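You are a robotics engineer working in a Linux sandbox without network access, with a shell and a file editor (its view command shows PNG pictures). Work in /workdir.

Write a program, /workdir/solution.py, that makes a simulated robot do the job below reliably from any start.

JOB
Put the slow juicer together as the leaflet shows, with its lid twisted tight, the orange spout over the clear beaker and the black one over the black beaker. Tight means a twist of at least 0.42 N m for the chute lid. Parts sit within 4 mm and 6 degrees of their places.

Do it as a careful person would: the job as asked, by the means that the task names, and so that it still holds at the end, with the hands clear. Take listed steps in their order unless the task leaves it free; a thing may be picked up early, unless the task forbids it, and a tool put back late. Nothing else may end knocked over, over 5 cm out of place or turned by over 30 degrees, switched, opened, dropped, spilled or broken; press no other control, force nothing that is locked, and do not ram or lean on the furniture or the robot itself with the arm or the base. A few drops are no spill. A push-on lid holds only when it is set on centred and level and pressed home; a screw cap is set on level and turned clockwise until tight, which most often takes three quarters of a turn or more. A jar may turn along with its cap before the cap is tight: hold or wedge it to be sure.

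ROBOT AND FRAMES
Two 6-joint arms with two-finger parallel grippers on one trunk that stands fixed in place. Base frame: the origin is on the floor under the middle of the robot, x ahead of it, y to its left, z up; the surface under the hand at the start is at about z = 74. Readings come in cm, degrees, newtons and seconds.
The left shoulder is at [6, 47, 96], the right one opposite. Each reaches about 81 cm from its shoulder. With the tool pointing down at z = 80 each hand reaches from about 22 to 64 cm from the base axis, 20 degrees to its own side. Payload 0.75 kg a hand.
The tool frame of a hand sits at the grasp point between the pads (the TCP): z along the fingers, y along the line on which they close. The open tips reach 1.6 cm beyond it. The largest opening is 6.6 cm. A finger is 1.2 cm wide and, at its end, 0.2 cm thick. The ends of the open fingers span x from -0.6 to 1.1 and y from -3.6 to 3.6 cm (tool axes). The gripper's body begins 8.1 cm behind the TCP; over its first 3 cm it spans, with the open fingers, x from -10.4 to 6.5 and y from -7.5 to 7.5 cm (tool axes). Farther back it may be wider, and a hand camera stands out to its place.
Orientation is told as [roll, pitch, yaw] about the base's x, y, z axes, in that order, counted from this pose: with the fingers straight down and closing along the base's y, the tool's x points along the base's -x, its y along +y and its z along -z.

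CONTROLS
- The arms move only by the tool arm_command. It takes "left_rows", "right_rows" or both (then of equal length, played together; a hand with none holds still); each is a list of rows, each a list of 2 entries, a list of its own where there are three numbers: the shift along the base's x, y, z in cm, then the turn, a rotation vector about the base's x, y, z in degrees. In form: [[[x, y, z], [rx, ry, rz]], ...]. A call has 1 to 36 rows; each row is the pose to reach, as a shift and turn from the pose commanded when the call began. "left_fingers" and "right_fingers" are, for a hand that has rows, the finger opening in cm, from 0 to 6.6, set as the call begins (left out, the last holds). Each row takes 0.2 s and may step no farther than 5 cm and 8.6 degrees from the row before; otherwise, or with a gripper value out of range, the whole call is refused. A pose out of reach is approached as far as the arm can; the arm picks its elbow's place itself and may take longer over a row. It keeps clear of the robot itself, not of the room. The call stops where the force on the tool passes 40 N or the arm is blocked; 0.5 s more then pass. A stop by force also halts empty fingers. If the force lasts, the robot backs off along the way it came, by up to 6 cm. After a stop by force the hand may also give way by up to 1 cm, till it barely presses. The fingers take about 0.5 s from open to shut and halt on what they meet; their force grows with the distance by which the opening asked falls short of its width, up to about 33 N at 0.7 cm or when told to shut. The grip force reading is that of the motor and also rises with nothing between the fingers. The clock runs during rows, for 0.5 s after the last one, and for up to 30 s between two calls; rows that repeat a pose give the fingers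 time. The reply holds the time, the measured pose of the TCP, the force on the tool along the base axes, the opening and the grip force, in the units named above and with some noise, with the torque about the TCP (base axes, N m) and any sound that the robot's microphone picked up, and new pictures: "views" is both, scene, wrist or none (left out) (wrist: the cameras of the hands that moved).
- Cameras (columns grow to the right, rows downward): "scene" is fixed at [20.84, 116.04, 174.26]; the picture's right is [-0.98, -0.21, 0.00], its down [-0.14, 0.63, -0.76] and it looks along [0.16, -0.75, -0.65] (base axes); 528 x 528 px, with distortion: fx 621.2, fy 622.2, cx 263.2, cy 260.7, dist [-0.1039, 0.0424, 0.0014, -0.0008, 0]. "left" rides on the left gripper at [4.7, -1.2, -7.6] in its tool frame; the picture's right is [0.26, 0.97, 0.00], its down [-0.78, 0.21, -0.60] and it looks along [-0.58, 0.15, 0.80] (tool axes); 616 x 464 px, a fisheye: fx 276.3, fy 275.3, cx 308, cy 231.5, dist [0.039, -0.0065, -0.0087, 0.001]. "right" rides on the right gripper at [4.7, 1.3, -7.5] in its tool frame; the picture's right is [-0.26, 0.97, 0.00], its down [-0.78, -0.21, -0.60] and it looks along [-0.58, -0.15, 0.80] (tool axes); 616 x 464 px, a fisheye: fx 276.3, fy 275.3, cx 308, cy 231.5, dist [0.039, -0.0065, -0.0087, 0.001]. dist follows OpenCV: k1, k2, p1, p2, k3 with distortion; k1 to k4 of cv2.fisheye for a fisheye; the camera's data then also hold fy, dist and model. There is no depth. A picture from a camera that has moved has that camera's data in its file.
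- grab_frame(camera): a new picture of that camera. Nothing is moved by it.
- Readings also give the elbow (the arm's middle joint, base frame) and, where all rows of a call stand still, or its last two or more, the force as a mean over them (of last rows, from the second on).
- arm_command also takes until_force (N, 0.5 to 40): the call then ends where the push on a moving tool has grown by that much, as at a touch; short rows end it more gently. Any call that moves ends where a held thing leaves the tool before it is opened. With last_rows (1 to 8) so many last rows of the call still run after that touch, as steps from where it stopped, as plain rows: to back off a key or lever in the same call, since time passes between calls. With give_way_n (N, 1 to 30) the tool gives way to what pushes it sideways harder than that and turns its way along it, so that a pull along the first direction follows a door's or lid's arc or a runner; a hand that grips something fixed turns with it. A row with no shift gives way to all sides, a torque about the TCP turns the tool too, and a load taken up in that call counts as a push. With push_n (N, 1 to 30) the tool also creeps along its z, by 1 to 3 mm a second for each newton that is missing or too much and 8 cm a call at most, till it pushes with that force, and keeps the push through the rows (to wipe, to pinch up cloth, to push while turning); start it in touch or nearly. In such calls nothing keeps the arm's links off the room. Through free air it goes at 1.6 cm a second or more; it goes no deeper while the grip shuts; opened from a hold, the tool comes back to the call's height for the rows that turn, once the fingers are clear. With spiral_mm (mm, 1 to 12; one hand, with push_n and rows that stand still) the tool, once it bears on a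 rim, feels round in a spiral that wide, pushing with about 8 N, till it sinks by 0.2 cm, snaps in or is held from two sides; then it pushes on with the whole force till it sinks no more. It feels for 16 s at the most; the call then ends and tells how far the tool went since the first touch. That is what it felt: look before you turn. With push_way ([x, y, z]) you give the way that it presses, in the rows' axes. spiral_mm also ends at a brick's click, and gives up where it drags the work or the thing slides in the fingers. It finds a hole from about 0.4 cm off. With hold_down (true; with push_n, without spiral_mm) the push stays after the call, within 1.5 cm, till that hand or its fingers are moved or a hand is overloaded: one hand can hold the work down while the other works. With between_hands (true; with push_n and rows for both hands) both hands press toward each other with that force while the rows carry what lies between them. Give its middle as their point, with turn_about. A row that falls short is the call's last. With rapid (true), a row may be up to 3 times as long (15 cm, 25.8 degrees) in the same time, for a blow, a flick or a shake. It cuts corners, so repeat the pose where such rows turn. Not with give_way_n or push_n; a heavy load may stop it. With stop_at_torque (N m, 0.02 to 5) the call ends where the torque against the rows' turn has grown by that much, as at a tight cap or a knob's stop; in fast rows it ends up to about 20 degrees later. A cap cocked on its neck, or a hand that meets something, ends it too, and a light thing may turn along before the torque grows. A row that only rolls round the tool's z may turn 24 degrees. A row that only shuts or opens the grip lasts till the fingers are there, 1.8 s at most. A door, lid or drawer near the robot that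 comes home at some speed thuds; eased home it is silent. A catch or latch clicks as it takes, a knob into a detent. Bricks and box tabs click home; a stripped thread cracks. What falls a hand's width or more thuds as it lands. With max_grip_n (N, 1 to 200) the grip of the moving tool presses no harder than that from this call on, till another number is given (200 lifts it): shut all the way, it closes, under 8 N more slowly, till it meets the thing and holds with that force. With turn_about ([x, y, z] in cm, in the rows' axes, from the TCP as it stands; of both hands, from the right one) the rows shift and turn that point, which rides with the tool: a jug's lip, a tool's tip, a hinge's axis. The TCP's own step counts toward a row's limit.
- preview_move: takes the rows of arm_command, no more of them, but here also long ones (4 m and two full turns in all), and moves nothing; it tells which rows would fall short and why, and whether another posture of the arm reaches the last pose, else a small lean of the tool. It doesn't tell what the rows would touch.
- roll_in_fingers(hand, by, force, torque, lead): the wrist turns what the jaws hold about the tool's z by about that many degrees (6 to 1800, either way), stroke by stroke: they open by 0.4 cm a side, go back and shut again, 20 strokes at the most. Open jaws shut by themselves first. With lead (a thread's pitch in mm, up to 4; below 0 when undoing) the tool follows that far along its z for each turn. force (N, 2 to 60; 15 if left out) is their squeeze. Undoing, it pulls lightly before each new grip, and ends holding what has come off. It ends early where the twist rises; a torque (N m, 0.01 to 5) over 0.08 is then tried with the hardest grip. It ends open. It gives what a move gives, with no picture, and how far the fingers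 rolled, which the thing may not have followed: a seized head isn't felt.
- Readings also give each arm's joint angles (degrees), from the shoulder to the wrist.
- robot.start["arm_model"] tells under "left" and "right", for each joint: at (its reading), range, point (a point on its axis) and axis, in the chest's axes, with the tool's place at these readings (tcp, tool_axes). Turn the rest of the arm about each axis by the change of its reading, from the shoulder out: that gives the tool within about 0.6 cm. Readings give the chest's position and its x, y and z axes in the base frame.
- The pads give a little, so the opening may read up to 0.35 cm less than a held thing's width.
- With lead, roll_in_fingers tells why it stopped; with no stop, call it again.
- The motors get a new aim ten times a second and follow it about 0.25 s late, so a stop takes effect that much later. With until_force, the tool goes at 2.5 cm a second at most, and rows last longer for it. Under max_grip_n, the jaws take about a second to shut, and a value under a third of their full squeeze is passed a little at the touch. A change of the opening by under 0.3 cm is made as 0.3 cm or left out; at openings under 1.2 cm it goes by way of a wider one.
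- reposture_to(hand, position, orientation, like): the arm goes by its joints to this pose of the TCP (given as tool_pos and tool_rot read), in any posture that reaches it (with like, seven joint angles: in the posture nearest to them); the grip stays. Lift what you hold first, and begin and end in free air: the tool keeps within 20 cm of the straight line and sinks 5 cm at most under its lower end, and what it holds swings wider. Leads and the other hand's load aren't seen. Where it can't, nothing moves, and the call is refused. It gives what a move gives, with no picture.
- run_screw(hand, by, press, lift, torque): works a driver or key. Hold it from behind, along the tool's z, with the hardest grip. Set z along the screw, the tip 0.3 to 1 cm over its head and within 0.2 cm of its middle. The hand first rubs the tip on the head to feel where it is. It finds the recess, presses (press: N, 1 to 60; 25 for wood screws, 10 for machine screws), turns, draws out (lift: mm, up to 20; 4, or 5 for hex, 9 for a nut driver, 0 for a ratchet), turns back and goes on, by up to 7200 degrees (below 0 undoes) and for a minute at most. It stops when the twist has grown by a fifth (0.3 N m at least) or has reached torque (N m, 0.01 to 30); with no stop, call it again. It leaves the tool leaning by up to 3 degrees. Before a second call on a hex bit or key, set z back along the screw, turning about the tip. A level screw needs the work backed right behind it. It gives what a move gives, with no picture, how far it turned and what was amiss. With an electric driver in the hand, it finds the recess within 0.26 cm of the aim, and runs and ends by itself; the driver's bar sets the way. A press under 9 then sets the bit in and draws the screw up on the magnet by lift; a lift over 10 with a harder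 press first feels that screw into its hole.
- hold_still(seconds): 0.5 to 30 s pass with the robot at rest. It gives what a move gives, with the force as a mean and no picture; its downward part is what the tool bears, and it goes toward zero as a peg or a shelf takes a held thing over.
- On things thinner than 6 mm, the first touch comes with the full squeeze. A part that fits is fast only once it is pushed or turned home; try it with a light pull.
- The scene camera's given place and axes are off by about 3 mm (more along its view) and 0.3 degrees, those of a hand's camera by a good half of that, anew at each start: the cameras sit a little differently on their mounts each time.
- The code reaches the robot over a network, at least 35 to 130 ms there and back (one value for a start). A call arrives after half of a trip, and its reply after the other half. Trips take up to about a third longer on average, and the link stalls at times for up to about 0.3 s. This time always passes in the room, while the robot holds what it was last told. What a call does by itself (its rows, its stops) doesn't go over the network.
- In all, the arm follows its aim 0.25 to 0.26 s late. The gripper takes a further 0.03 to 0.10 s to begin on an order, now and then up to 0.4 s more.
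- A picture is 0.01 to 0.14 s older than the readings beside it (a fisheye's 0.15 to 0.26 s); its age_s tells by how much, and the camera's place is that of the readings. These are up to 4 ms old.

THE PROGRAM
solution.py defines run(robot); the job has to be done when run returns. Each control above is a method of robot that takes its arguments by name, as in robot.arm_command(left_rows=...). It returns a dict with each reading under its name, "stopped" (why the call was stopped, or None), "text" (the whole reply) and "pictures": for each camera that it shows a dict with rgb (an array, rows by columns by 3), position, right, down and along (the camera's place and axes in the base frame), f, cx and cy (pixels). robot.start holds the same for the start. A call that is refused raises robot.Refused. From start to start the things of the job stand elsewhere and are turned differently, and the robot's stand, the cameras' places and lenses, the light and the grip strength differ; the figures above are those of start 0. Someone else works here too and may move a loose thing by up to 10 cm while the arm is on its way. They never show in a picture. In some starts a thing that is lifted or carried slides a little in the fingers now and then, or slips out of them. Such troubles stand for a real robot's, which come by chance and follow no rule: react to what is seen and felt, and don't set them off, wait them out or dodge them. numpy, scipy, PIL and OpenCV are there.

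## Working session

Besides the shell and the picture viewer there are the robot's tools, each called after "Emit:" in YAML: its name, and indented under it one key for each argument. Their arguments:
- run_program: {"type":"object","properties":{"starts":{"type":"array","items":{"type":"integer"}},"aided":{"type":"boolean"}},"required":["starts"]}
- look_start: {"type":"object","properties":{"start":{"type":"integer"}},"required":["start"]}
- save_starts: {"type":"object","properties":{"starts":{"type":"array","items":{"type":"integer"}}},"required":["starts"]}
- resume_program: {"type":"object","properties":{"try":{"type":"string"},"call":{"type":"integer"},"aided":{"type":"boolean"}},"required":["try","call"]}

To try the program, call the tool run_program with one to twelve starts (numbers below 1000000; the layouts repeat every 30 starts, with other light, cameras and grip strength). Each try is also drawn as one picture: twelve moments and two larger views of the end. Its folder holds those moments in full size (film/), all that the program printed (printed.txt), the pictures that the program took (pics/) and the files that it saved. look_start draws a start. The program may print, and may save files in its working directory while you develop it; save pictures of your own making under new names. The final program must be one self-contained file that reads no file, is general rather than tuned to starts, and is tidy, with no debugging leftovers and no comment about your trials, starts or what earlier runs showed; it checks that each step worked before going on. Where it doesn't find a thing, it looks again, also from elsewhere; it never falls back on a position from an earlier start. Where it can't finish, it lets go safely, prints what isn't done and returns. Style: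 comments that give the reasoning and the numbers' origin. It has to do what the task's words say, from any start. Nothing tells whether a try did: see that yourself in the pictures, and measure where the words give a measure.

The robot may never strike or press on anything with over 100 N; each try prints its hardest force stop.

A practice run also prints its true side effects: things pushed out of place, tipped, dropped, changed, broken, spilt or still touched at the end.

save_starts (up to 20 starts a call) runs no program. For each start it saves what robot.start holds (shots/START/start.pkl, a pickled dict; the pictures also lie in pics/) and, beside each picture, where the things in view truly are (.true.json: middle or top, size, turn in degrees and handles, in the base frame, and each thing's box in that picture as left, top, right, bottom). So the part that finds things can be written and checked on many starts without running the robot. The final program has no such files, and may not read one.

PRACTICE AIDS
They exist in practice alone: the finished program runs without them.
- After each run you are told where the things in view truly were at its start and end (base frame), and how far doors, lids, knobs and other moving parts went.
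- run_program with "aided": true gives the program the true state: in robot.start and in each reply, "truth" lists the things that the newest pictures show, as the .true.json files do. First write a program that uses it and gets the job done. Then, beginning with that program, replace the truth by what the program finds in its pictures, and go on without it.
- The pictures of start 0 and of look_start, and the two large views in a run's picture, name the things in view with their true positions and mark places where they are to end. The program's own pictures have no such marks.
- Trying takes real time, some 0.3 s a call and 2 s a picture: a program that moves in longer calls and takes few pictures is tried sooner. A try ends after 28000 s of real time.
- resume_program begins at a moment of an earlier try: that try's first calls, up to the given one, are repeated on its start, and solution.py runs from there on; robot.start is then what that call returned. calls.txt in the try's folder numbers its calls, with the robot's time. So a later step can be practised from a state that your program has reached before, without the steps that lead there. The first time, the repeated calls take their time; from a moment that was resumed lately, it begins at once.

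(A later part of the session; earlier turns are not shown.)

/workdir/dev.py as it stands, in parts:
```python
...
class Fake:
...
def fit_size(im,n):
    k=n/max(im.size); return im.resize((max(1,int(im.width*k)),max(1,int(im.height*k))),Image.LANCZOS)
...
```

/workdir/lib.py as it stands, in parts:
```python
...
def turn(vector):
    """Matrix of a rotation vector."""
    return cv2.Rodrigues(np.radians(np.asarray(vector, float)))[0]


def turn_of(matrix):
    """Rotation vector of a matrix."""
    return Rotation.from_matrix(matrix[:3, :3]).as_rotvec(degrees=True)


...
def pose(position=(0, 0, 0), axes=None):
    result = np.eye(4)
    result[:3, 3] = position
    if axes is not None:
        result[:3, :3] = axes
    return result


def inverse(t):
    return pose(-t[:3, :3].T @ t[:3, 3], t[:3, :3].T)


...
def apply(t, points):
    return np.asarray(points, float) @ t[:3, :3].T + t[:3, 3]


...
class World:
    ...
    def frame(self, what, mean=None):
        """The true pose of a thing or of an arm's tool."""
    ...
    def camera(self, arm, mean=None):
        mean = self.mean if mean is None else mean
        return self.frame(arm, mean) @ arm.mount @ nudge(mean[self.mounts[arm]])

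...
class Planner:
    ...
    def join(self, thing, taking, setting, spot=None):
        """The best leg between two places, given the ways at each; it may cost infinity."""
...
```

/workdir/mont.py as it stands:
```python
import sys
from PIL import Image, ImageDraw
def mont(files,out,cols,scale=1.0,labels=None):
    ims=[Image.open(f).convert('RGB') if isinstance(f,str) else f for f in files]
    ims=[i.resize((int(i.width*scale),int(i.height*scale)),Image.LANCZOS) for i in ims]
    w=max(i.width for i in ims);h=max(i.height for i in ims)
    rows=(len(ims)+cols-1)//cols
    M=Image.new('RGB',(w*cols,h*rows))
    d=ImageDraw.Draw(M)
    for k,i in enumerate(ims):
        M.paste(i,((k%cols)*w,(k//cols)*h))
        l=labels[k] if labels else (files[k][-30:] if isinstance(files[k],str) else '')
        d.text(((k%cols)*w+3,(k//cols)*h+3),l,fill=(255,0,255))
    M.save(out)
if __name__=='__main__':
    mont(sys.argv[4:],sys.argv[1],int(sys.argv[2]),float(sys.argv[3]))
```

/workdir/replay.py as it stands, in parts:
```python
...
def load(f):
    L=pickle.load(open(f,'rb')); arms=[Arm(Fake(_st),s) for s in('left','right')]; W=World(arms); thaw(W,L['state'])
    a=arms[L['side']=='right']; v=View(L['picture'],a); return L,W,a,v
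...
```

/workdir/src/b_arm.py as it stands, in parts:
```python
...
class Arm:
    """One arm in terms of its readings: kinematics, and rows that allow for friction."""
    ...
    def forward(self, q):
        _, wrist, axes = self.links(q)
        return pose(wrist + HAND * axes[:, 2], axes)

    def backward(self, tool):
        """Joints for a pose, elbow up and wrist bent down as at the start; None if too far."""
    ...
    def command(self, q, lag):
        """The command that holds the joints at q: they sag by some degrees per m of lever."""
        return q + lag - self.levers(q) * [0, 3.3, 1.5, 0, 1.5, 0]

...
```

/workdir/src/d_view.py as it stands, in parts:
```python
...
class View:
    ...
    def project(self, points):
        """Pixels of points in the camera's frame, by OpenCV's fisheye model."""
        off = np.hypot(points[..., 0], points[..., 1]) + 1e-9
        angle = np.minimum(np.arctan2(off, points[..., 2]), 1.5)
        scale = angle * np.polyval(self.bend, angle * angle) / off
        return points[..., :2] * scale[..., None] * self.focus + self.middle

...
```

View /workdir/runs/011_start30/film.png

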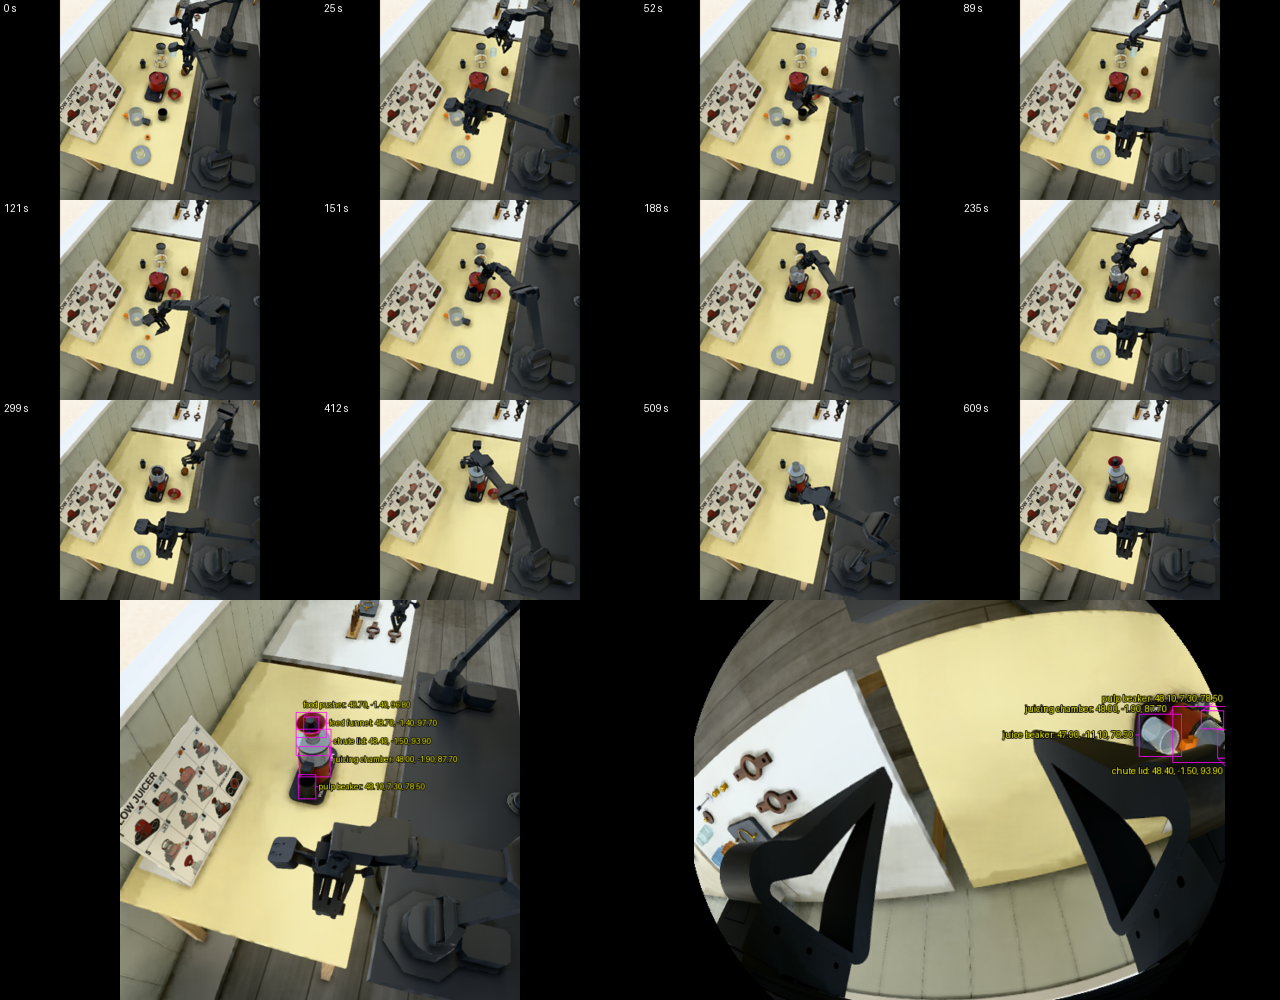

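```bash
cd /workdir; ls runs/011_start30 runs/011_start30/film | head -80; tail -30 runs/011_start30/printed.txt | cut -c1-400 | tail -5; python - <<'E'
import pickle,glob
for f in sorted(glob.glob('runs/011_start30/look*.pkl')):
    L=pickle.load(open(f,'rb')); T=L['truth']
    print(f[-7:-4],' | '.join('%s %s y%s t%s'%(k[:5],T[k]['centre'],T[k]['yaw'],T[k]['tilt']) for k in ('auger','strainer cone','wiper cage','juicing chamber','chute lid') if k in T))
E
```

```text
runs/011_start30:
calls.txt
film
film.png
look231.pkl
look234.pkl
look240.pkl
look243.pkl
look246.pkl
look261.pkl
look265.pkl
look268.pkl
look278.pkl
look281.pkl
look284.pkl
look295.pkl
look299.pkl
look303.pkl
look312.pkl
look316.pkl
look324.pkl
look328.pkl
look335.pkl
look339.pkl
look348.pkl
look352.pkl
look360.pkl
look364.pkl
look372.pkl
look376.pkl
look383.pkl
look388.pkl
look392.pkl
look395.pkl
look400.pkl
look405.pkl
look408.pkl
look420.pkl
look424.pkl
look427.pkl
look432.pkl
look435.pkl
look438.pkl
look461.pkl
moves.pkl
pics
printed.txt
solution.py
state228.pkl
state261.pkl
state388.pkl
state420.pkl

runs/011_start30/film:
00_0s.png
01_25s.png
02_52s.png
03_89s.png
04_121s.png
05_151s.png
06_188s.png
07_235s.png
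08_299s.png
09_412s.png
10_509s.png
11_609s.png
   down 1.30 [0.08 0.07 0.38] [ 9.40 11.10  2.20]
   down 0.70 [ 0.04  0.10 -0.23] [-2.40 -1.70 -0.90]
   down 0.10 [-0.07  0.00 -0.74] [-7.30 -8.40  1.50]
   down -0.25 [-0.37 -0.15 -1.02] [-6.60 -7.70  4.50]
  [461] t604 look r:lid90/85 funn78/73 push68/68 | rel [ 0.81  0.53 22.22] lean 2.0 err [ 0.11 -0.07 -0.63] truelean 5
231 auger [31.2, -19.7, 77.8] y73.0 t0 | strai [47.8, -2.0, 87.3] y-85.0 t0 | wiper [47.7, -1.9, 87.1] y2.0 t0 | juici [47.8, -2.0, 87.2] y-88.0 t0 | chute [44.0, 48.1, 77.3] y119.0 t0
234 auger [31.2, -19.7, 77.8] y73.0 t0 | strai [47.8, -2.0, 87.3] y-85.0 t0 | wiper [47.7, -1.9, 87.1] y2.0 t0 | juici [47.8, -2.0, 87.2] y-88.0 t0 | chute [44.0, 48.1, 77.3] y119.0 t0
240 auger [31.1, -19.8, 80.8] y73.0 t0 | strai [47.8, -2.0, 87.3] y-85.0 t0 | wiper [47.7, -1.9, 87.1] y2.0 t0 | juici [47.8, -2.0, 87.2] y-88.0 t0 | chute [44.0, 48.1, 77.3] y119.0 t0
243 auger [46.6, -3.5, 97.9] y173.0 t0 | strai [47.8, -2.0, 87.3] y-85.0 t0 | wiper [47.7, -1.9, 87.1] y2.0 t0 | juici [47.8, -2.0, 87.2] y-88.0 t0 | chute [44.0, 48.1, 77.3] y119.0 t0
246 auger [47.8, -1.9, 96.0] y172.0 t1 | strai [47.8, -2.0, 87.3] y-85.0 t0 | wiper [47.7, -1.9, 87.1] y2.0 t0 | juici [47.8, -2.0, 87.2] y-88.0 t0 | chute [44.0, 48.1, 77.3] y119.0 t0
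261 auger [46.6, -2.6, 90.2] y147.0 t25 | strai [47.7, -2.1, 87.3] y-86.0 t1 | wiper [47.7, -2.0, 87.1] y2.0 t0 | juici [47.8, -2.0, 87.2] y-88.0 t0 | chute [44.0, 48.1, 77.3] y119.0 t0
265 auger [46.6, -2.6, 90.2] y147.0 t25 | strai [47.7, -2.1, 87.3] y-86.0 t1 | wiper [47.7, -2.0, 87.1] y2.0 t0 | juici [47.8, -2.0, 87.2] y-88.0 t0 | chute [44.0, 48.1, 77.3] y119.0 t0
268 auger [46.6, -2.6, 90.2] y147.0 t25 | strai [47.7, -2.1, 87.3] y-86.0 t1 | wiper [47.7, -2.0, 87.1] y2.0 t0 | juici [47.8, -2.0, 87.2] y-88.0 t0 | chute [44.0, 48.1, 77.3] y119.0 t0
278 auger [46.6, -2.6, 90.2] y147.0 t25 | strai [47.7, -2.1, 87.3] y-86.0 t1 | wiper [47.7, -2.0, 87.1] y2.0 t0 | juici [47.8, -2.0, 87.2] y-88.0 t0 | chute [44.2, 48.2, 80.3] y119.0 t0
281 auger [46.6, -2.6, 90.2] y147.0 t25 | strai [47.7, -2.1, 87.3] y-86.0 t1 | wiper [47.7, -2.0, 87.1] y2.0 t0 | juici [47.8, -2.0, 87.2] y-88.0 t0 | chute [46.9, -0.7, 97.9] y178.0 t0
284 auger [46.6, -2.8, 90.2] y148.0 t26 | strai [47.7, -2.1, 87.4] y-86.0 t1 | wiper [47.7, -2.1, 87.1] y2.0 t0 | juici [47.8, -2.0, 87.2] y-88.0 t0 | chute [47.7, -2.6, 96.5] y178.0 t1
295 auger [46.5, -2.6, 90.1] y146.0 t27 | strai [47.7, -2.1, 87.4] y-89.0 t2 | wiper [47.7, -2.1, 87.1] y1.0 t0 | juici [47.8, -2.0, 87.2] y-89.0 t0 | chute [47.4, -3.1, 95.6] y-175.0 t15
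299 auger [48.0, -1.9, 88.3] y150.0 t0 | strai [48.0, -1.8, 87.4] y-88.0 t1 | wiper [48.1, -1.7, 87.2] y2.0 t1 | juici [48.0, -1.7, 87.3] y-89.0 t1 | chute [48.0, -1.6, 93.8] y156.0 t1
303 auger [48.0, -1.9, 88.3] y150.0 t0 | strai [48.0, -1.9, 87.3] y-90.0 t0 | wiper [48.0, -1.8, 87.1] y1.0 t0 | juici [48.0, -1.8, 87.2] y-91.0 t0 | chute [48.0, -1.8, 93.7] y147.0 t0
312 auger [48.0, -1.9, 88.3] y150.0 t0 | strai [48.0, -1.8, 87.4] y-94.0 t1 | wiper [48.1, -1.8, 87.2] y-2.0 t1 | juici [48.0, -1.8, 87.3] y-94.0 t1 | chute [48.1, -1.7, 93.6] y89.0 t1
316 auger [48.0, -1.9, 88.3] y150.0 t0 | strai [48.0, -1.9, 87.3] y-93.0 t0 | wiper [48.1, -1.8, 87.1] y-2.0 t0 | juici [48.0, -1.8, 87.2] y-93.0 t0 | chute [48.0, -1.8, 93.5] y90.0 t0
324 auger [48.0, -1.9, 88.3] y150.0 t0 | strai [48.0, -1.8, 87.3] y-94.0 t0 | wiper [48.1, -1.8, 87.1] y-2.0 t0 | juici [48.0, -1.8, 87.3] y-94.0 t0 | chute [48.0, -1.8, 93.5] y88.0 t0
328 auger [48.0, -1.9, 88.3] y150.0 t0 | strai [48.0, -1.9, 87.3] y-94.0 t0 | wiper [48.1, -1.8, 87.1] y-2.0 t0 | juici [48.0, -1.8, 87.2] y-94.0 t0 | chute [48.0, -1.8, 93.5] y88.0 t0
335 auger [47.9, -1.8, 88.9] y150.0 t4 | strai [47.7, -1.5, 87.9] y-94.0 t7 | wiper [47.8, -1.5, 87.7] y-3.0 t7 | juici [47.7, -1.5, 87.8] y-95.0 t7 | chute [47.4, -0.9, 94.1] y87.0 t7
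339 auger [48.0, -2.0, 88.3] y151.0 t0 | strai [48.0, -2.1, 87.3] y-91.0 t0 | wiper [48.1, -2.2, 87.1] y-1.0 t0 | juici [48.1, -2.1, 87.2] y-92.0 t0 | chute [48.1, -2.1, 93.5] y90.0 t0
348 auger [47.9, -1.8, 88.8] y150.0 t4 | strai [47.8, -1.6, 87.8] y-93.0 t6 | wiper [47.8, -1.7, 87.6] y-3.0 t6 | juici [47.8, -1.5, 87.8] y-94.0 t6 | chute [47.5, -0.9, 94.0] y88.0 t6
352 auger [48.0, -2.0, 88.3] y150.0 t0 | strai [48.0, -2.0, 87.3] y-92.0 t0 | wiper [48.1, -2.0, 87.1] y-1.0 t0 | juici [48.1, -1.9, 87.2] y-92.0 t0 | chute [48.1, -1.9, 93.5] y89.0 t0
360 auger [47.9, -1.8, 88.8] y150.0 t4 | strai [47.8, -1.5, 87.9] y-94.0 t6 | wiper [47.8, -1.6, 87.7] y-4.0 t6 | juici [47.8, -1.5, 87.8] y-95.0 t6 | chute [47.6, -0.9, 94.0] y87.0 t6
364 auger [48.1, -1.8, 88.6] y150.0 t4 | strai [48.0, -1.7, 87.7] y-93.0 t4 | wiper [48.1, -1.6, 87.5] y-4.0 t4 | juici [48.1, -1.7, 87.6] y-94.0 t4 | chute [48.4, -1.3, 93.9] y87.0 t4
372 auger [48.1, -1.9, 88.6] y150.0 t4 | strai [48.0, -1.8, 87.8] y-95.0 t4 | wiper [48.0, -1.9, 87.6] y-6.0 t4 | juici [48.0, -1.8, 87.8] y-96.0 t4 | chute [48.4, -1.6, 94.0] y85.0 t4
376 auger [48.1, -1.9, 88.6] y150.0 t4 | strai [48.0, -1.8, 87.7] y-94.0 t5 | wiper [48.0, -1.8, 87.5] y-5.0 t5 | juici [48.0, -1.8, 87.7] y-95.0 t5 | chute [48.4, -1.5, 93.9] y86.0 t5
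383 auger [48.1, -1.9, 88.6] y150.0 t4 | strai [48.0, -1.8, 87.8] y-95.0 t5 | wiper [48.0, -1.9, 87.6] y-6.0 t5 | juici [48.0, -1.9, 87.7] y-96.0 t5 | chute [48.4, -1.6, 94.0] y85.0 t5
388 auger [48.1, -1.9, 88.6] y150.0 t4 | strai [48.0, -1.8, 87.7] y-95.0 t5 | wiper [48.0, -1.8, 87.5] y-6.0 t5 | juici [48.0, -1.8, 87.7] y-95.0 t5 | chute [48.4, -1.5, 93.9] y86.0 t5
392 auger [48.1, -1.9, 88.6] y150.0 t4 | strai [48.0, -1.8, 87.7] y-95.0 t5 | wiper [48.0, -1.8, 87.5] y-6.0 t5 | juici [48.0, -1.8, 87.7] y-95.0 t5 | chute [48.4, -1.5, 93.9] y86.0 t5
395 auger [48.1, -1.9, 88.6] y150.0 t4 | strai [48.0, -1.8, 87.7] y-95.0 t5 | wiper [48.0, -1.8, 87.5] y-6.0 t5 | juici [48.0, -1.8, 87.7] y-95.0 t5 | chute [48.4, -1.5, 93.9] y86.0 t5
400 auger [48.1, -1.9, 88.6] y150.0 t4 | strai [48.0, -1.8, 87.7] y-95.0 t5 | wiper [48.0, -1.8, 87.5] y-6.0 t5 | juici [48.0, -1.8, 87.7] y-95.0 t5 | chute [48.4, -1.5, 93.9] y86.0 t5
405 auger [48.1, -1.9, 88.6] y150.0 t4 | strai [48.0, -1.8, 87.7] y-95.0 t5 | wiper [48.0, -1.8, 87.5] y-6.0 t5 | juici [48.0, -1.8, 87.7] y-95.0 t5 | chute [48.4, -1.5, 93.9] y86.0 t5
408 auger [48.1, -1.9, 88.6] y150.0 t4 | strai [48.0, -1.8, 87.7] y-95.0 t5 | wiper [48.0, -1.8, 87.5] y-6.0 t5 | juici [48.0, -1.8, 87.7] y-95.0 t5 | chute [48.4, -1.5, 93.9] y86.0 t5
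420 auger [48.1, -1.9, 88.6] y150.0 t4 | strai [48.0, -1.8, 87.7] y-95.0 t5 | wiper [48.0, -1.9, 87.5] y-6.0 t5 | juici [48.0, -1.8, 87.7] y-95.0 t5 | chute [48.4, -1.5, 93.9] y86.0 t5
424 auger [48.1, -1.9, 88.6] y150.0 t4 | strai [48.0, -1.8, 87.7] y-95.0 t5 | wiper [48.0, -1.9, 87.5] y-6.0 t5 | juici [48.0, -1.8, 87.7] y-95.0 t5 | chute [48.4, -1.5, 93.9] y86.0 t5
427 auger [48.1, -1.9, 88.6] y150.0 t4 | strai [48.0, -1.8, 87.7] y-95.0 t5 | wiper [48.0, -1.9, 87.5] y-6.0 t5 | juici [48.0, -1.8, 87.7] y-95.0 t5 | chute [48.4, -1.5, 93.9] y86.0 t5
432 auger [48.1, -1.9, 88.6] y150.0 t4 | strai [48.0, -1.8, 87.7] y-95.0 t5 | wiper [48.0, -1.9, 87.5] y-6.0 t5 | juici [48.0, -1.8, 87.7] y-95.0 t5 | chute [48.4, -1.5, 93.9] y86.0 t5
435 auger [48.1, -1.9, 88.6] y150.0 t4 | strai [48.0, -1.8, 87.7] y-95.0 t5 | wiper [48.0, -1.9, 87.5] y-6.0 t5 | juici [48.0, -1.8, 87.7] y-95.0 t5 | chute [48.4, -1.5, 93.9] y86.0 t5
438 auger [48.1, -1.9, 88.6] y150.0 t4 | strai [48.0, -1.8, 87.7] y-95.0 t5 | wiper [48.0, -1.9, 87.5] y-6.0 t5 | juici [48.0, -1.8, 87.7] y-95.0 t5 | chute [48.4, -1.5, 93.9] y86.0 t5
461 auger [48.1, -1.9, 88.6] y150.0 t4 | strai [48.0, -1.8, 87.7] y-95.0 t5 | wiper [48.0, -1.9, 87.5] y-5.0 t5 | juici [48.0, -1.9, 87.7] y-95.0 t5 | chute [48.4, -1.5, 93.9] y86.0 t5
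```

```bash
cd /workdir
cat > fr2.py <<'E'
from dev import *
def moves(run):
    f=open(glob.glob('runs/%s*/moves.pkl'%run)[0],'rb'); M=[]
    while True:
        try: M.append(pickle.load(f))
        except EOFError: return M
_st=pickle.load(open('shots/0/start.pkl','rb')); ARM={s:Arm(Fake(_st),s) for s in('left','right')}
def jac(a,q):
    T=a.forward(q); J=[]
    for e in np.eye(6)*.01:
        U=a.forward(q+e); J.append(np.r_[(U[:3,3]-T[:3,3])/100,np.radians(turn_of(U[:3,:3]@T[:3,:3].T))]/np.radians(.01))
    return np.array(J).T
if __name__=='__main__':
    for m in moves('011'):
        a=ARM[m['side']]; tau=jac(a,m['q']).T@np.r_[m['force'],m['torque']]; p=np.vstack([m['q0'],m['path']]); d=p[-1]-p[-2]
        if 262<=m['n']<=345: print(m['n'],len(m['path']),'d',np.round(d,1),'tau',tau,'e',m['path'][-1]+m['lag1']-m['q'],'w%.2f'%m['width'],m['grip'],'Tz',m['torque'][2],'tw' if 'stop_at_torque' in m['kw'] else '')
E
python fr2.py
```

```text
262 17 d [-1.20 -1.00  0.80  0.10  0.80 -0.40] tau [-0.02 -0.16 -2.19  0.08 -1.28  0.09] e [-0.43 -0.37 -0.25  0.14 -0.10 -0.03] w6.57 0.1 Tz -0.09 
263 20 d [-0.20  0.80 -0.20  0.30 -0.20 -1.90] tau [ 0.91  0.40  2.71 -0.19  1.82  0.10] e [-0.62  0.45 -0.11  0.54  0.09 -0.81] w6.57 0.0 Tz 0.02 
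266 5 d [ 0.20  0.20  0.30  0.20 -0.50 -0.20] tau [-0.35 -1.23 -0.92  0.10  0.04  0.08] e [ 0.27  0.84  0.28  0.24 -0.15 -0.41] w6.57 0.0 Tz 0.0 
269 4 d [ 0.10  0.20  0.20  0.10 -0.40 -0.10] tau [-0.58 -1.02 -0.86 -0.01 -0.06  0.06] e [ 0.35  0.68  0.09 -0.01 -0.08  0.15] w6.57 0.0 Tz -0.01 
270 1 d [ 0.00  0.00  0.00  0.10 -0.40  0.20] tau [-0.52 -1.08 -1.44  0.00 -0.40 -0.12] e [0.19 0.54 0.22 0.20 0.16 0.36] w6.57 0.1 Tz -0.16 
271 1 d [ 0.00  0.00  0.00  0.10 -0.20  0.20] tau [ 0.04 -0.03  0.88 -0.35  0.48 -0.12] e [ 0.20  0.53  0.15  0.23 -0.17  0.34] w6.57 0.0 Tz -0.08 
272 1 d [ 0.00  0.00  0.00  0.10 -0.20  0.10] tau [ 0.21 -0.45  0.01 -0.02  0.31 -0.10] e [ 0.09  0.55  0.19  0.39  0.11 -0.03] w6.57 0.0 Tz -0.14 
273 1 d [ 0.00  0.00  0.00  0.00  0.20 -0.10] tau [-0.31 -0.53  0.28 -0.27  0.25 -0.01] e [ 0.11  0.56  0.16 -0.00  0.18 -0.23] w6.57 0.0 Tz 0.02 
274 1 d [ 0.00  0.00  0.00 -0.10  0.00 -0.10] tau [ 0.21 -0.29  0.45 -0.03  0.38  0.02] e [ 0.14  0.49  0.21 -0.31  0.04 -0.16] w6.57 0.1 Tz 0.03 
275 1 d [0.00 0.00 0.00 0.00 0.00 0.00] tau [ 0.24  0.11  0.63  0.02  0.22 -0.06] e [ 0.17  0.47  0.21 -0.09 -0.01 -0.17] w4.77 24.0 Tz 0.07 
276 4 d [-0.00 -0.30 -0.10 -0.10  0.40  0.20] tau [ 0.28  1.34 -0.02  0.03 -0.76 -0.05] e [ 0.13 -0.94  0.17  0.09 -0.06 -0.21] w4.77 23.7 Tz 0.02 
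279 31 d [ 0.00  1.30 -1.90 -0.00  0.70  0.00] tau [ 0.37  1.94  3.88  0.11  2.68 -0.03] e [ 0.32  0.27  0.75  0.71 -0.76  0.27] w4.77 23.6 Tz -0.05 
282 3 d [ 0.00  0.80 -0.90  0.10  0.10  0.00] tau [-0.05 -0.78  2.29 -0.08  2.62 -0.08] e [ 0.19  0.93  0.06 -0.02 -0.14  0.07] w4.77 23.8 Tz -0.07 
285 1 d [-0.10  0.10  2.20 -0.30 -1.90 -0.10] tau [ 0.84 -7.25 -6.36  0.57 -2.90  0.22] e [-0.31  1.13  0.85 -0.55  0.68 -0.36] w4.77 24.3 Tz 0.1 
286 1 d [-0.10  0.70  0.00 -0.40  1.20 -0.20] tau [ 0.54 -8.88 -6.85  0.75 -2.80  0.36] e [-0.40  1.38  0.19 -0.50  1.13 -0.47] w4.77 23.8 Tz 0.11 
287 1 d [-0.20  0.60  0.00 -0.30  0.90 -0.30] tau [ 1.77 -8.71 -4.95  1.20 -1.03  0.45] e [-0.52  0.93  0.72 -0.12 -0.34 -0.30] w4.83 23.5 Tz 0.13 
288 1 d [-0.30  0.50  0.10  0.00  0.00 -0.00] tau [  2.16 -10.85  -6.73   1.13  -1.62   0.29] e [-0.57  0.92  0.65 -0.07 -0.29 -0.32] w4.83 24.3 Tz 0.04 
289 1 d [-0.30  0.40  0.10  0.00  0.00 -0.10] tau [  2.83 -10.87  -5.43   1.27  -0.31   0.21] e [-0.63  0.64  0.99 -0.21 -0.46 -0.35] w4.83 23.9 Tz -0.04 
290 1 d [-0.40  0.20  0.20 -0.20  0.00  0.00] tau [  3.01 -11.79  -6.11   1.63  -0.64   0.37] e [-0.68  0.74  0.52 -0.39  0.04 -0.16] w4.86 23.7 Tz -0.04 
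291 1 d [-0.50  0.00  1.50 -0.20 -1.30  0.00] tau [  3.08 -16.78 -11.88   1.59  -3.99   0.37] e [-0.75  0.58  1.58 -0.33 -0.25 -0.19] w4.86 24.0 Tz 0.02 
292 1 d [-0.50  0.00  2.20 -0.20 -1.30  0.00] tau [  4.54 -16.71 -11.28   1.89  -3.64   0.39] e [-0.79  0.61  1.04 -0.41  0.56 -0.08] w4.89 23.7 Tz 0.09 
293 1 d [-0.60  0.20  1.30 -0.20  0.00  0.00] tau [  5.29 -18.02 -12.04   2.09  -3.70   0.39] e [-0.87  0.69  1.33 -0.26 -0.10 -0.27] w4.89 23.6 Tz 0.1 
296 4 d [-0.60  0.60 -1.10  2.30  1.20 -4.90] tau [ 3.08 -8.89 -4.58  2.06 -0.43  0.57] e [ 0.15  0.14 -2.85  3.12  1.30 -1.83] w4.71 23.0 Tz 0.17 tw
297 4 d [-0.50  1.30 -2.50  1.60  2.30 -3.80] tau [ 2.52 -2.21  0.06  0.80  1.19  0.13] e [ 0.36  1.24 -4.69  2.23  2.06  1.19] w4.71 22.7 Tz 0.18 tw
300 1 d [0.00 0.00 0.00 0.00 0.00 0.00] tau [-0.04 -5.15 -3.55  0.67 -1.05  0.17] e [ 0.74  0.47 -0.17  0.15 -0.61 -0.32] w6.60 0.0 Tz 0.03 
301 11 d [ 0.90  2.20 -4.00 -2.90  3.80  6.60] tau [-1.53  1.88  3.83 -0.06  3.19 -0.05] e [ 1.76  1.19 -3.50 -2.47  1.41  1.04] w6.60 0.1 Tz -0.1 
304 1 d [ 0.20  0.00 -1.90 -1.40  2.10  1.00] tau [-1.17  1.91  3.35  0.04  2.70 -0.04] e [ 0.40  0.67 -0.94 -0.34  0.47  0.17] w6.60 0.1 Tz -0.09 
305 1 d [ 0.10  0.00 -0.60  0.00  0.40 -0.10] tau [-0.50  1.74  3.76  0.30  3.27  0.10] e [ 0.08  0.69 -0.15 -0.02 -0.26 -0.36] w6.60 0.2 Tz 0.03 
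306 1 d [0.00 0.00 0.00 0.00 0.00 0.00] tau [-1.15 -0.36  2.29  0.03  2.82  0.13] e [ 0.08  0.53  0.09  0.05 -0.28 -0.19] w4.74 24.5 Tz 0.04 
307 4 d [-0.60 -0.80  1.50  2.10 -1.50 -4.60] tau [ 0.61 -1.27 -3.35 -0.15 -2.61  0.01] e [-0.27 -1.02  1.12  0.28 -0.33 -0.05] w4.74 23.7 Tz 0.15 tw
308 4 d [-0.70 -0.10  0.30  2.50 -0.30 -5.10] tau [ 0.59 -1.19 -3.96  0.03 -3.06  0.03] e [-0.12 -0.48  0.06  0.07  0.40  0.03] w4.74 24.2 Tz 0.14 tw
309 4 d [-0.70  0.50 -0.90  2.30  1.00 -4.90] tau [ 0.64  0.63  3.21 -0.05  2.76  0.23] e [-0.22  0.73 -0.60  0.65  0.21 -0.88] w4.71 24.0 Tz 0.36 tw
310 4 d [-0.60  1.20 -2.30  1.80  2.20 -4.20] tau [ 0.75  1.40  3.51 -0.27  2.94  0.34] e [-0.11  0.43 -0.15  0.29 -0.18 -0.34] w4.71 23.2 Tz 0.55 tw
313 1 d [0.00 0.00 0.00 0.00 0.00 0.00] tau [ 0.38  1.17  2.31 -0.18  1.92  0.07] e [-0.20  0.58 -0.27 -0.02  0.02  0.13] w6.60 0.0 Tz 0.1 
314 11 d [ 0.90  2.00 -3.70 -2.90  3.60  6.70] tau [-0.63 -0.11  1.31 -0.07  1.43 -0.08] e [-0.06  0.94 -0.40 -0.27  0.35  0.60] w6.60 0.0 Tz -0.13 
317 1 d [ 0.00  0.60  0.00 -1.30  0.20  1.80] tau [-1.08  1.52  3.33  0.08  2.80 -0.03] e [ 0.17  0.51 -0.02 -0.21 -0.27  0.27] w6.60 0.0 Tz -0.1 
318 1 d [0.00 0.00 0.00 0.00 0.00 0.00] tau [-1.30  0.07  2.52 -0.21  2.67 -0.05] e [ 0.10  0.33  0.33  0.11 -0.37  0.15] w4.74 24.0 Tz -0.08 
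319 4 d [-0.60 -0.80  1.50  2.20 -1.60 -4.70] tau [ 0.55 -1.32 -4.05 -0.05 -3.11  0.34] e [-0.07 -0.73  0.58 -0.04  0.50 -0.73] w4.71 23.6 Tz 0.5 tw
320 4 d [-0.70 -0.20  0.30  2.70 -0.40 -5.30] tau [ 0.24 -1.24 -4.00  0.09 -3.02  0.41] e [-0.24 -0.40 -0.05  0.26  0.21 -0.39] w4.77 23.8 Tz 0.58 tw
321 4 d [-0.70  0.40 -0.80  2.50  0.90 -5.10] tau [ 1.07 -0.60  1.61  0.27  1.60  0.51] e [-0.31  0.92 -1.08  0.28  0.70 -0.35] w4.74 22.5 Tz 0.7 tw
322 4 d [-0.60  1.10 -2.10  1.90  2.20 -4.30] tau [1.69 0.60 3.06 0.06 2.80 0.24] e [-0.45  0.38  0.07  0.98 -0.50 -0.09] w4.74 23.5 Tz 0.42 tw
325 1 d [0.00 0.00 0.00 0.00 0.00 0.00] tau [1.38 0.19 0.83 0.26 0.90 0.06] e [-0.08  0.55 -0.23 -0.23  0.12  0.68] w6.60 0.1 Tz 0.03 
326 11 d [ 0.90  2.00 -3.60 -2.90  3.60  6.70] tau [-1.36  1.70  3.74 -0.02  3.15 -0.04] e [ 0.23  0.73 -0.35 -0.30  0.14  0.34] w6.60 0.0 Tz -0.07 
329 1 d [0.00 0.00 0.00 0.00 0.00 0.00] tau [-0.82  0.37  2.34 -0.15  2.36 -0.06] e [ 0.21  0.59 -0.27 -0.18  0.03  0.21] w4.74 23.9 Tz -0.02 
330 4 d [-0.60 -0.70  1.30  2.30 -1.40 -4.80] tau [-0.07 -1.81 -4.43 -0.17 -3.28  0.39] e [-0.17 -0.76  0.70  0.37  0.16 -1.19] w4.71 23.6 Tz 0.54 tw
331 4 d [-0.70 -0.10  0.10  2.60 -0.20 -5.20] tau [-0.21 -0.80 -3.42  0.10 -2.88  0.36] e [-0.15 -0.15 -0.35 -0.08  0.86  0.09] w4.71 22.1 Tz 0.45 tw
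332 4 d [-0.70  0.50 -1.00  2.40  1.10 -5.00] tau [ 1.27 -0.62  1.45  0.36  1.56  0.23] e [-0.64  1.26 -0.70  0.78  0.12 -0.10] w4.47 22.7 Tz 0.29 tw
333 4 d [-0.60  1.30 -2.40  1.80  2.30 -4.10] tau [ 2.66 -1.64  0.51  0.72  1.32  0.38] e [-0.83  1.21 -0.75  0.27  0.80 -0.54] w4.29 23.2 Tz 0.55 tw
336 1 d [0.00 0.00 0.00 0.00 0.00 0.00] tau [ 0.58  1.09  2.35 -0.08  1.95 -0.04] e [-0.25  0.70 -0.46  0.37 -0.02 -0.22] w6.60 0.2 Tz -0.03 
337 11 d [ 0.90  1.90 -3.60 -2.90  3.60  6.70] tau [ 0.40  1.82  3.56  0.43  2.66 -0.03] e [ 1.29  1.60 -3.89 -2.47  2.03  1.57] w6.60 0.0 Tz -0.08 
340 1 d [ 1.00  1.30 -4.00 -1.80  1.30  0.10] tau [-0.47  0.26  1.70  0.09  1.77  0.02] e [ 0.57  0.16  0.50 -0.34 -0.55  0.02] w6.60 0.1 Tz 0.01 
341 1 d [ 0.30  0.00  0.00  0.00  0.30 -0.10] tau [-1.05  0.90  2.72  0.04  2.48  0.05] e [ 0.19  0.23  0.28  0.18  0.26 -0.35] w6.60 0.1 Tz -0.02 
342 1 d [0.00 0.00 0.00 0.00 0.00 0.00] tau [ 0.57 -3.13 -2.62  0.04 -1.17  0.07] e [ 0.11 -0.17  1.06  0.26 -0.35 -0.20] w4.77 23.8 Tz 0.03 
343 4 d [-0.60 -0.70  1.30  2.20 -1.50 -4.80] tau [ 0.51 -0.21 -0.96  0.03 -0.83  0.37] e [-0.35 -0.71  0.33  0.83  0.64 -1.36] w4.71 22.6 Tz 0.55 tw
344 4 d [-0.70 -0.10  0.20  2.60 -0.20 -5.20] tau [-0.03 -2.04 -3.79  0.16 -2.64  0.35] e [-0.42 -0.71  0.64  0.53 -0.07 -0.55] w4.68 22.0 Tz 0.4 tw
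345 4 d [-0.70  0.50 -1.00  2.40  1.10 -5.00] tau [ 0.69 -3.18 -3.10  0.53 -1.49  0.18] e [-0.57  0.53  0.07  0.55  0.27  0.10] w4.44 21.8 Tz 0.14 tw
```

```bash
cd /workdir; for d in runs/00[3-8]*; do echo $d $(ls $d | tr '\n' ' '); done; head -5 runs/011_start30/calls.txt | cut -c1-300; python - <<'E'
from fr2 import *
for r in ('010','011'):
    for m in moves(r):
        if 'max_grip_n' in m['kw'] and m['grip']>1: print(r,m['n'],m['side'],m['width'],m['grip'],m['kw'])
import pickle
for f in sorted(glob.glob('runs/00[3-8]*/*.pkl')):
    try:
        L=pickle.load(open(f,'rb'))
        L=L if isinstance(L,list) else L.get('log',[])
        g=[(e['rep'].get('left_finger_force'),e['rep'].get('left_width'),e['rep'].get('right_finger_force'),e['rep'].get('right_width')) for e in L if max(e['rep'].get('left_finger_force',0),e['rep'].get('right_finger_force',0))>3]
        print(f,g[:6])
    except Exception as e: print(f,e)
E
```

```text
runs/003_start15 calls.txt film film.png log.pkl pics printed.txt solution.py
runs/004_start15 calls.txt film film.png log.pkl pics printed.txt solution.py
runs/005_start15 calls.txt film film.png log.pkl pics printed.txt solution.py
runs/006_start0 calls.txt film film.png log.pkl pics printed.txt solution.py
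runs/007_start0 calls.txt film film.png pics printed.txt solution.py
runs/008_start0 calls.txt film film.png log.pkl pics printed.txt solution.py
1 6.7 s arm_command
2 7.8 s hold_still
3 7.9 s grab_frame
4 11.9 s arm_command
5 13.0 s hold_stillTraceback (most recent call last):
  File "<stdin>", line 3, in <module>
  File "/workdir/fr2.py", line 3, in moves
    f=open(glob.glob('runs/%s*/moves.pkl'%run)[0],'rb'); M=[]
           ~~~~~~~~~~~~~~~~~~~~~~~~~~~~~~~~~~~^^^
IndexError: list index out of range
```

```bash
cd /workdir; rm -f v/a.png; python - <<'E'
from replay import *
out=[]
for n,name in ((234,'auger'),(240,'auger'),(246,'auger'),(261,'auger'),(268,'lid'),(303,'lid')):
    L,W,a,v=load('runs/011_start30/look%03d.pkl'%n); th=W.things[name]
    P=v.project(apply(inverse(W.camera(a))@W.frame(th),th.shape.skin)); lo=np.maximum(P.min(0)-15,0).astype(int); hi=(P.max(0)+15).astype(int)
    im=np.asarray(L['picture']['rgb'])[lo[1]:hi[1],lo[0]:hi[0]][::-1,::-1]; im=(255*(im/255.)**.7).astype(np.uint8)
    out.append(fit_size(Image.fromarray(im),460))
mont(out,'v/a.png',3,1)
E
```

```text
(no output)
```

View /workdir/v/a.png

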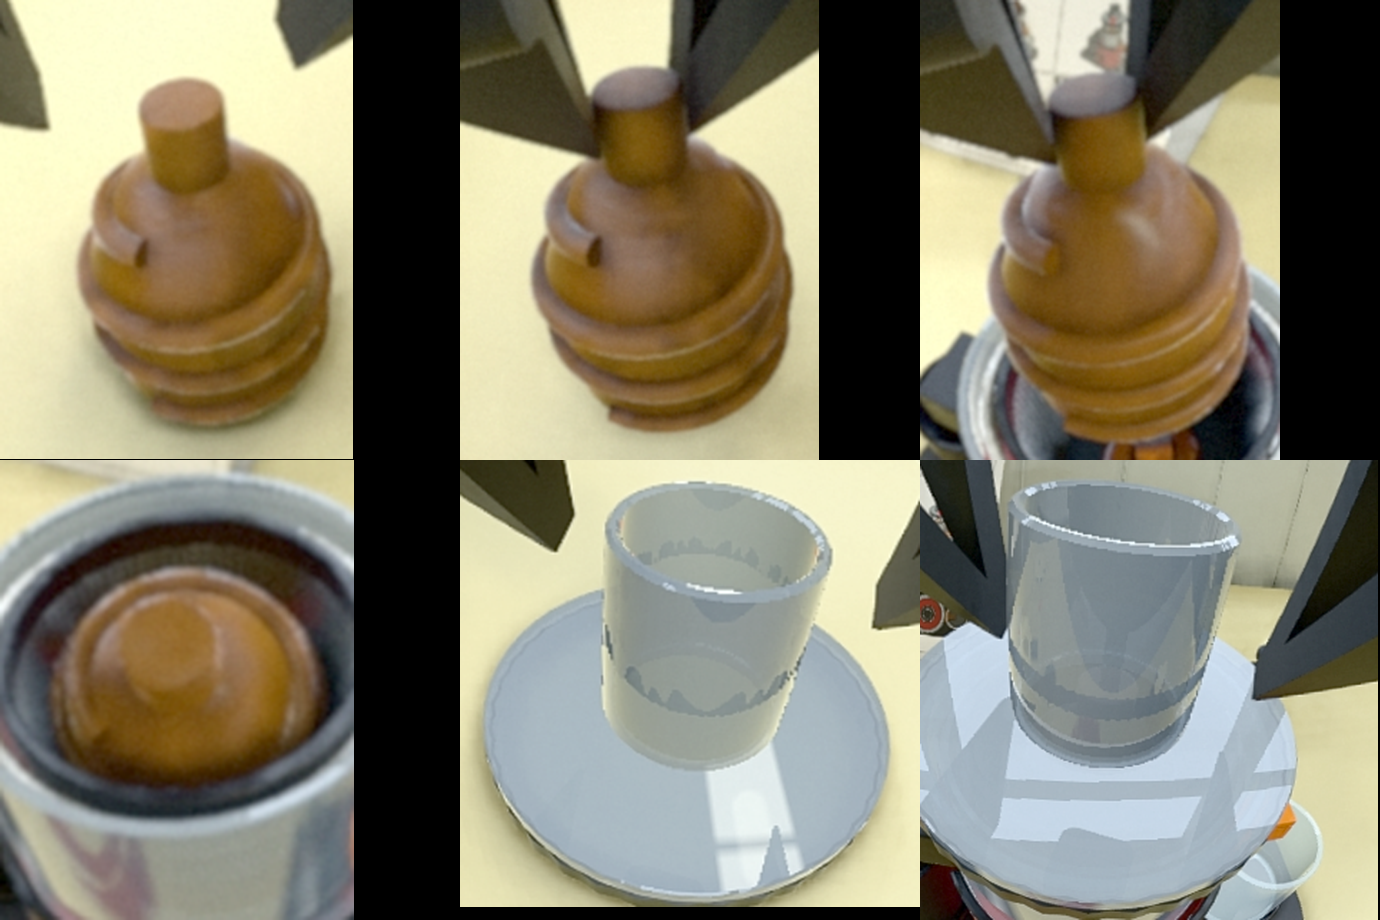

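```bash
cd /workdir; python - <<'E'
from fr2 import *
for r in ('011',):
    for m in moves(r):
        if 'max_grip_n' in m['kw'] and m['grip']>1: print(r,m['n'],m['side'],m['width'],m['grip'],m['kw'])
import pickle
for f in sorted(glob.glob('runs/00[3-8]*/*.pkl')):
    try:
        L=pickle.load(open(f,'rb'))
        if not isinstance(L,list): L=L[1] if isinstance(L,tuple) else L.get('log',[])
        g=[(e['rep'].get('left_finger_force'),e['rep'].get('left_width'),e['rep'].get('right_finger_force'),e['rep'].get('right_width')) for e in L if max(e['rep'].get('left_finger_force',0),e['rep'].get('right_finger_force',0))>3]
        print(f,g[:6])
    except Exception as e: print(f,e)
E
ls -t v | head -40; ls runs/003_start15/pics | head -30
```

```text
011 237 right 1.47 23.8 {'max_grip_n': 200}
011 257 right 3.39 1.2 {'max_grip_n': 200}
011 275 left 4.77 24.0 {'max_grip_n': 200}
011 397 left 0.27 23.7 {'max_grip_n': 200}
011 429 right 2.61 24.1 {'max_grip_n': 200}
runs/003_start15/log.pkl []
runs/004_start15/log.pkl []
runs/005_start15/log.pkl []
runs/006_start0/log.pkl []
runs/008_start0/log.pkl []
a.png
b.png
m.png
err0.pkl
p80_right.npy
p80_left.npy
m2.png
000_left.json
000_left.png
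000_right.json
000_right.png
000_scene.json
000_scene.png
001_left.json
001_left.png
002_left.json
002_left.png
003_left.json
003_left.png
005_left.json
005_left.png
006_left.json
006_left.png
007_left.json
007_left.png
009_left.json
009_left.png
010_left.json
010_left.png
```

```bash
cd /workdir; cat > fr3.py <<'E'
from fr2 import *
M=moves('011')
cmd={}
rows=[]
for m in M:
    a=ARM[m['side']]
    if m['side'] not in cmd or m['short'] or m['stopped'] or len(m['path'])>36: cmd[m['side']]=a.forward(a.command(m['q'],m['lag1'])); fresh=1
    else:
        c=cmd[m['side']]; cmd[m['side']]=pose(c[:3,3]+m['row'][0],turn(m['row'][1])@c[:3,:3]); fresh=0
    qc=a.backward(cmd[m['side']])
    if qc is None: continue
    lead=qc-a.command(m['q'],0)
    J=jac(a,m['q']); z=a.forward(m['q'])[:3,2]; Jw=J.copy(); Jw[:3]+=np.cross(J[3:].T,-.2*z).T
    tw=Jw.T@np.r_[m['force'],m['torque']]; tt=J.T@np.r_[m['force'],m['torque']]
    rows.append((m['n'],m['side'],lead,tw,tt,m['force'],m['torque']))
    if 262<=m['n']<=312: print(m['n'],'lead',lead,'tw',tw,'F',m['force'],'T',m['torque'])
pickle.dump(rows,open('v/rows.pkl','wb'))
E
python fr3.py
```

```text
262 lead [-0.57 -1.04  1.07  0.05 -0.29 -0.76] tw [ 0.04  1.05 -0.98 -0.07 -0.06  0.09] F [ 6.10 -0.30  3.40] T [-0.07 -0.05 -0.09]
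263 lead [-0.22  0.65 -0.40  0.18 -0.10 -0.20] tw [ 0.28 -1.17  1.14 -0.05  0.12  0.10] F [-7.80 -3.30  1.70] T [0.02 0.17 0.02]
266 lead [ 0.27  0.84  0.30  0.23 -0.03 -0.42] tw [-0.27 -1.15 -0.84 -0.06  0.10  0.08] F [1.20 1.00 3.10] T [0.04 0.16 0.00]
269 lead [ 0.39  0.86 -0.05  0.02  0.04 -0.05] tw [-0.51 -0.87 -0.71 -0.05  0.10  0.06] F [1.20 1.60 2.40] T [ 0.02  0.14 -0.01]
270 lead [ 0.36  0.75 -0.24  0.04  0.29  0.51] tw [-0.31 -0.60 -0.97 -0.10  0.11 -0.12] F [2.80 1.90 1.60] T [-0.03  0.05 -0.16]
271 lead [ 0.38  0.74 -0.31  0.10  0.02  0.65] tw [-0.26 -0.63  0.29 -0.09 -0.12 -0.12] F [-3.20  0.00  1.10] T [ 0.09 -0.13 -0.08]
272 lead [ 0.26  0.76 -0.26  0.31  0.23  0.42] tw [ 0.17 -0.62 -0.17 -0.10  0.10 -0.10] F [-0.50 -0.20  1.60] T [-0.02  0.05 -0.14]
273 lead [ 0.29  0.77 -0.30  0.12  0.31  0.22] tw [-0.53 -0.95 -0.14 -0.08 -0.17 -0.01] F [-2.10  0.70  1.90] T [ 0.16 -0.10  0.02]
274 lead [ 0.31  0.71 -0.25 -0.18  0.25  0.25] tw [ 0.06 -0.70  0.04 -0.03 -0.09  0.02] F [-1.80 -0.70  1.50] T [ 0.09 -0.04  0.03]
275 lead [ 0.34  0.69 -0.25 -0.09  0.20  0.25] tw [ 0.07 -0.29  0.23  0.10 -0.21 -0.06] F [-2.10 -0.90  0.10] T [-0.01 -0.25  0.07]
276 lead [ 0.30 -0.69 -0.29  0.09  0.13  0.20] tw [ 0.49  1.90  0.54  0.02 -0.14 -0.05] F [ 2.10 -0.70 -4.70] T [ 0.03 -0.15  0.02]
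279 lead [ 0.29  1.17 -1.16  0.18  0.32  0.28] tw [ 0.30 -0.88  1.06  0.03 -0.14 -0.03] F [-9.40 10.30 -4.20] T [-0.13 -0.07 -0.05]
282 lead [ 0.25  1.43 -0.67  0.35  0.08  0.14] tw [-0.09 -3.45 -0.37 -0.04 -0.04 -0.08] F [-10.10  12.40   0.50] T [-0.01 -0.06 -0.07]
285 lead [-0.28  1.87  0.64 -0.51  0.85 -0.23] tw [ 0.73 -4.22 -3.33  0.25  0.13  0.22] F [ 5.60 -9.00 11.70] T [-0.06  0.28  0.10]
286 lead [-0.46  2.68  0.30 -0.84  1.93 -0.48] tw [ 0.46 -6.26 -4.23  0.50 -0.18  0.36] F [ 3.60 -5.90 13.60] T [-0.46  0.27  0.11]
287 lead [-0.75  3.09  0.64 -0.81  1.55 -0.55] tw [ 1.45 -7.90 -4.13  0.65 -0.22  0.45] F [-4.30  0.60 13.00] T [-0.59  0.36  0.13]
288 lead [-1.10  3.46  0.72 -0.77  1.44 -0.67] tw [ 1.81 -9.05 -4.93  0.48  0.17  0.29] F [-2.50 -2.30 17.00] T [-0.18  0.48  0.04]
289 lead [-1.50  3.55  1.13 -0.92  1.16 -0.82] tw [  2.36 -10.32  -4.88   0.47   0.22   0.21] F [-7.80  2.70 16.90] T [-0.13  0.50 -0.04]
290 lead [-1.96  3.76  1.07 -1.14  1.37 -0.76] tw [  2.51 -11.07  -5.39   0.77   0.07   0.37] F [-7.80  2.30 18.10] T [-0.44  0.64 -0.04]
291 lead [-2.49  3.93  1.84 -1.31  1.26 -0.76] tw [  2.61 -12.54  -7.63   0.66   0.24   0.37] F [ 1.80 -9.70 26.30] T [-0.24  0.66  0.02]
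292 lead [-3.06  4.38  1.77 -1.60  2.21 -0.60] tw [  3.80 -13.26  -7.83   0.60  -0.22   0.39] F [-2.70 -7.90 25.30] T [-0.55  0.32  0.09]
293 lead [-3.71  4.92  1.98 -1.77  2.27 -0.77] tw [  4.44 -14.35  -8.37   0.59  -0.06   0.39] F [-3.50 -8.80 27.60] T [-0.42  0.42  0.10]
296 lead [-2.64  3.29  0.64 -1.29  1.66 -1.29] tw [ 2.51 -8.39 -4.08  0.90 -0.02  0.57] F [-6.70  0.10 13.90] T [-0.61  0.65  0.17]
297 lead [-1.64  2.38 -1.07 -0.63  1.91 -0.02] tw [ 1.79 -3.41 -1.14  0.02 -0.17  0.13] F [-8.50  3.50  3.50] T [-0.10 -0.08  0.18]
300 lead [-0.67  2.20 -0.82 -0.67  1.17 -0.13] tw [ 0.13 -3.86 -2.25  0.19  0.23  0.17] F [ 2.40 -2.70  8.30] T [0.04 0.31 0.03]
301 lead [ 0.06  1.25 -1.06 -0.10  0.21  0.09] tw [-0.65 -1.25  0.70  0.06 -0.07 -0.05] F [-8.60 14.20 -2.70] T [-0.07  0.02 -0.10]
304 lead [ 0.22  1.20 -1.47 -0.09  0.53 -0.18] tw [-0.39 -0.75  0.69  0.07 -0.08 -0.04] F [-7.40 11.70 -3.00] T [-0.08  0.02 -0.09]
305 lead [ 0.08  1.25 -1.24  0.07  0.18 -0.71] tw [ 0.35 -1.56  0.46  0.07 -0.14  0.10] F [-10.70  13.80  -3.00] T [-0.17 -0.03  0.03]
306 lead [ 0.08  1.13 -1.00  0.13 -0.01 -0.70] tw [-0.28 -3.11 -0.46  0.17 -0.05  0.13] F [-8.90 13.20  0.40] T [-0.16  0.10  0.04]
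307 lead [-0.30 -0.51  0.24  0.49 -0.32 -0.58] tw [ 0.15  1.57 -0.51 -0.17  0.26  0.01] F [  8.80 -12.20   2.40] T [0.30 0.01 0.15]
308 lead [-0.21 -0.27 -0.24  0.47  0.35 -0.42] tw [ 0.51  2.11 -0.67 -0.18  0.23  0.03] F [ 10.70 -14.30   2.30] T [0.30 0.01 0.14]
309 lead [-0.19  1.19 -1.41  0.79  0.80 -0.94] tw [ 0.09 -2.16  0.42 -0.15 -0.09  0.23] F [-11.30  10.80  -1.10] T [ 0.09 -0.13  0.36]
310 lead [-0.04  1.28 -1.77  0.67  0.94 -0.74] tw [-0.25 -1.63  0.47 -0.26 -0.26  0.34] F [-12.20  11.10  -2.40] T [ 0.11 -0.23  0.55]
```

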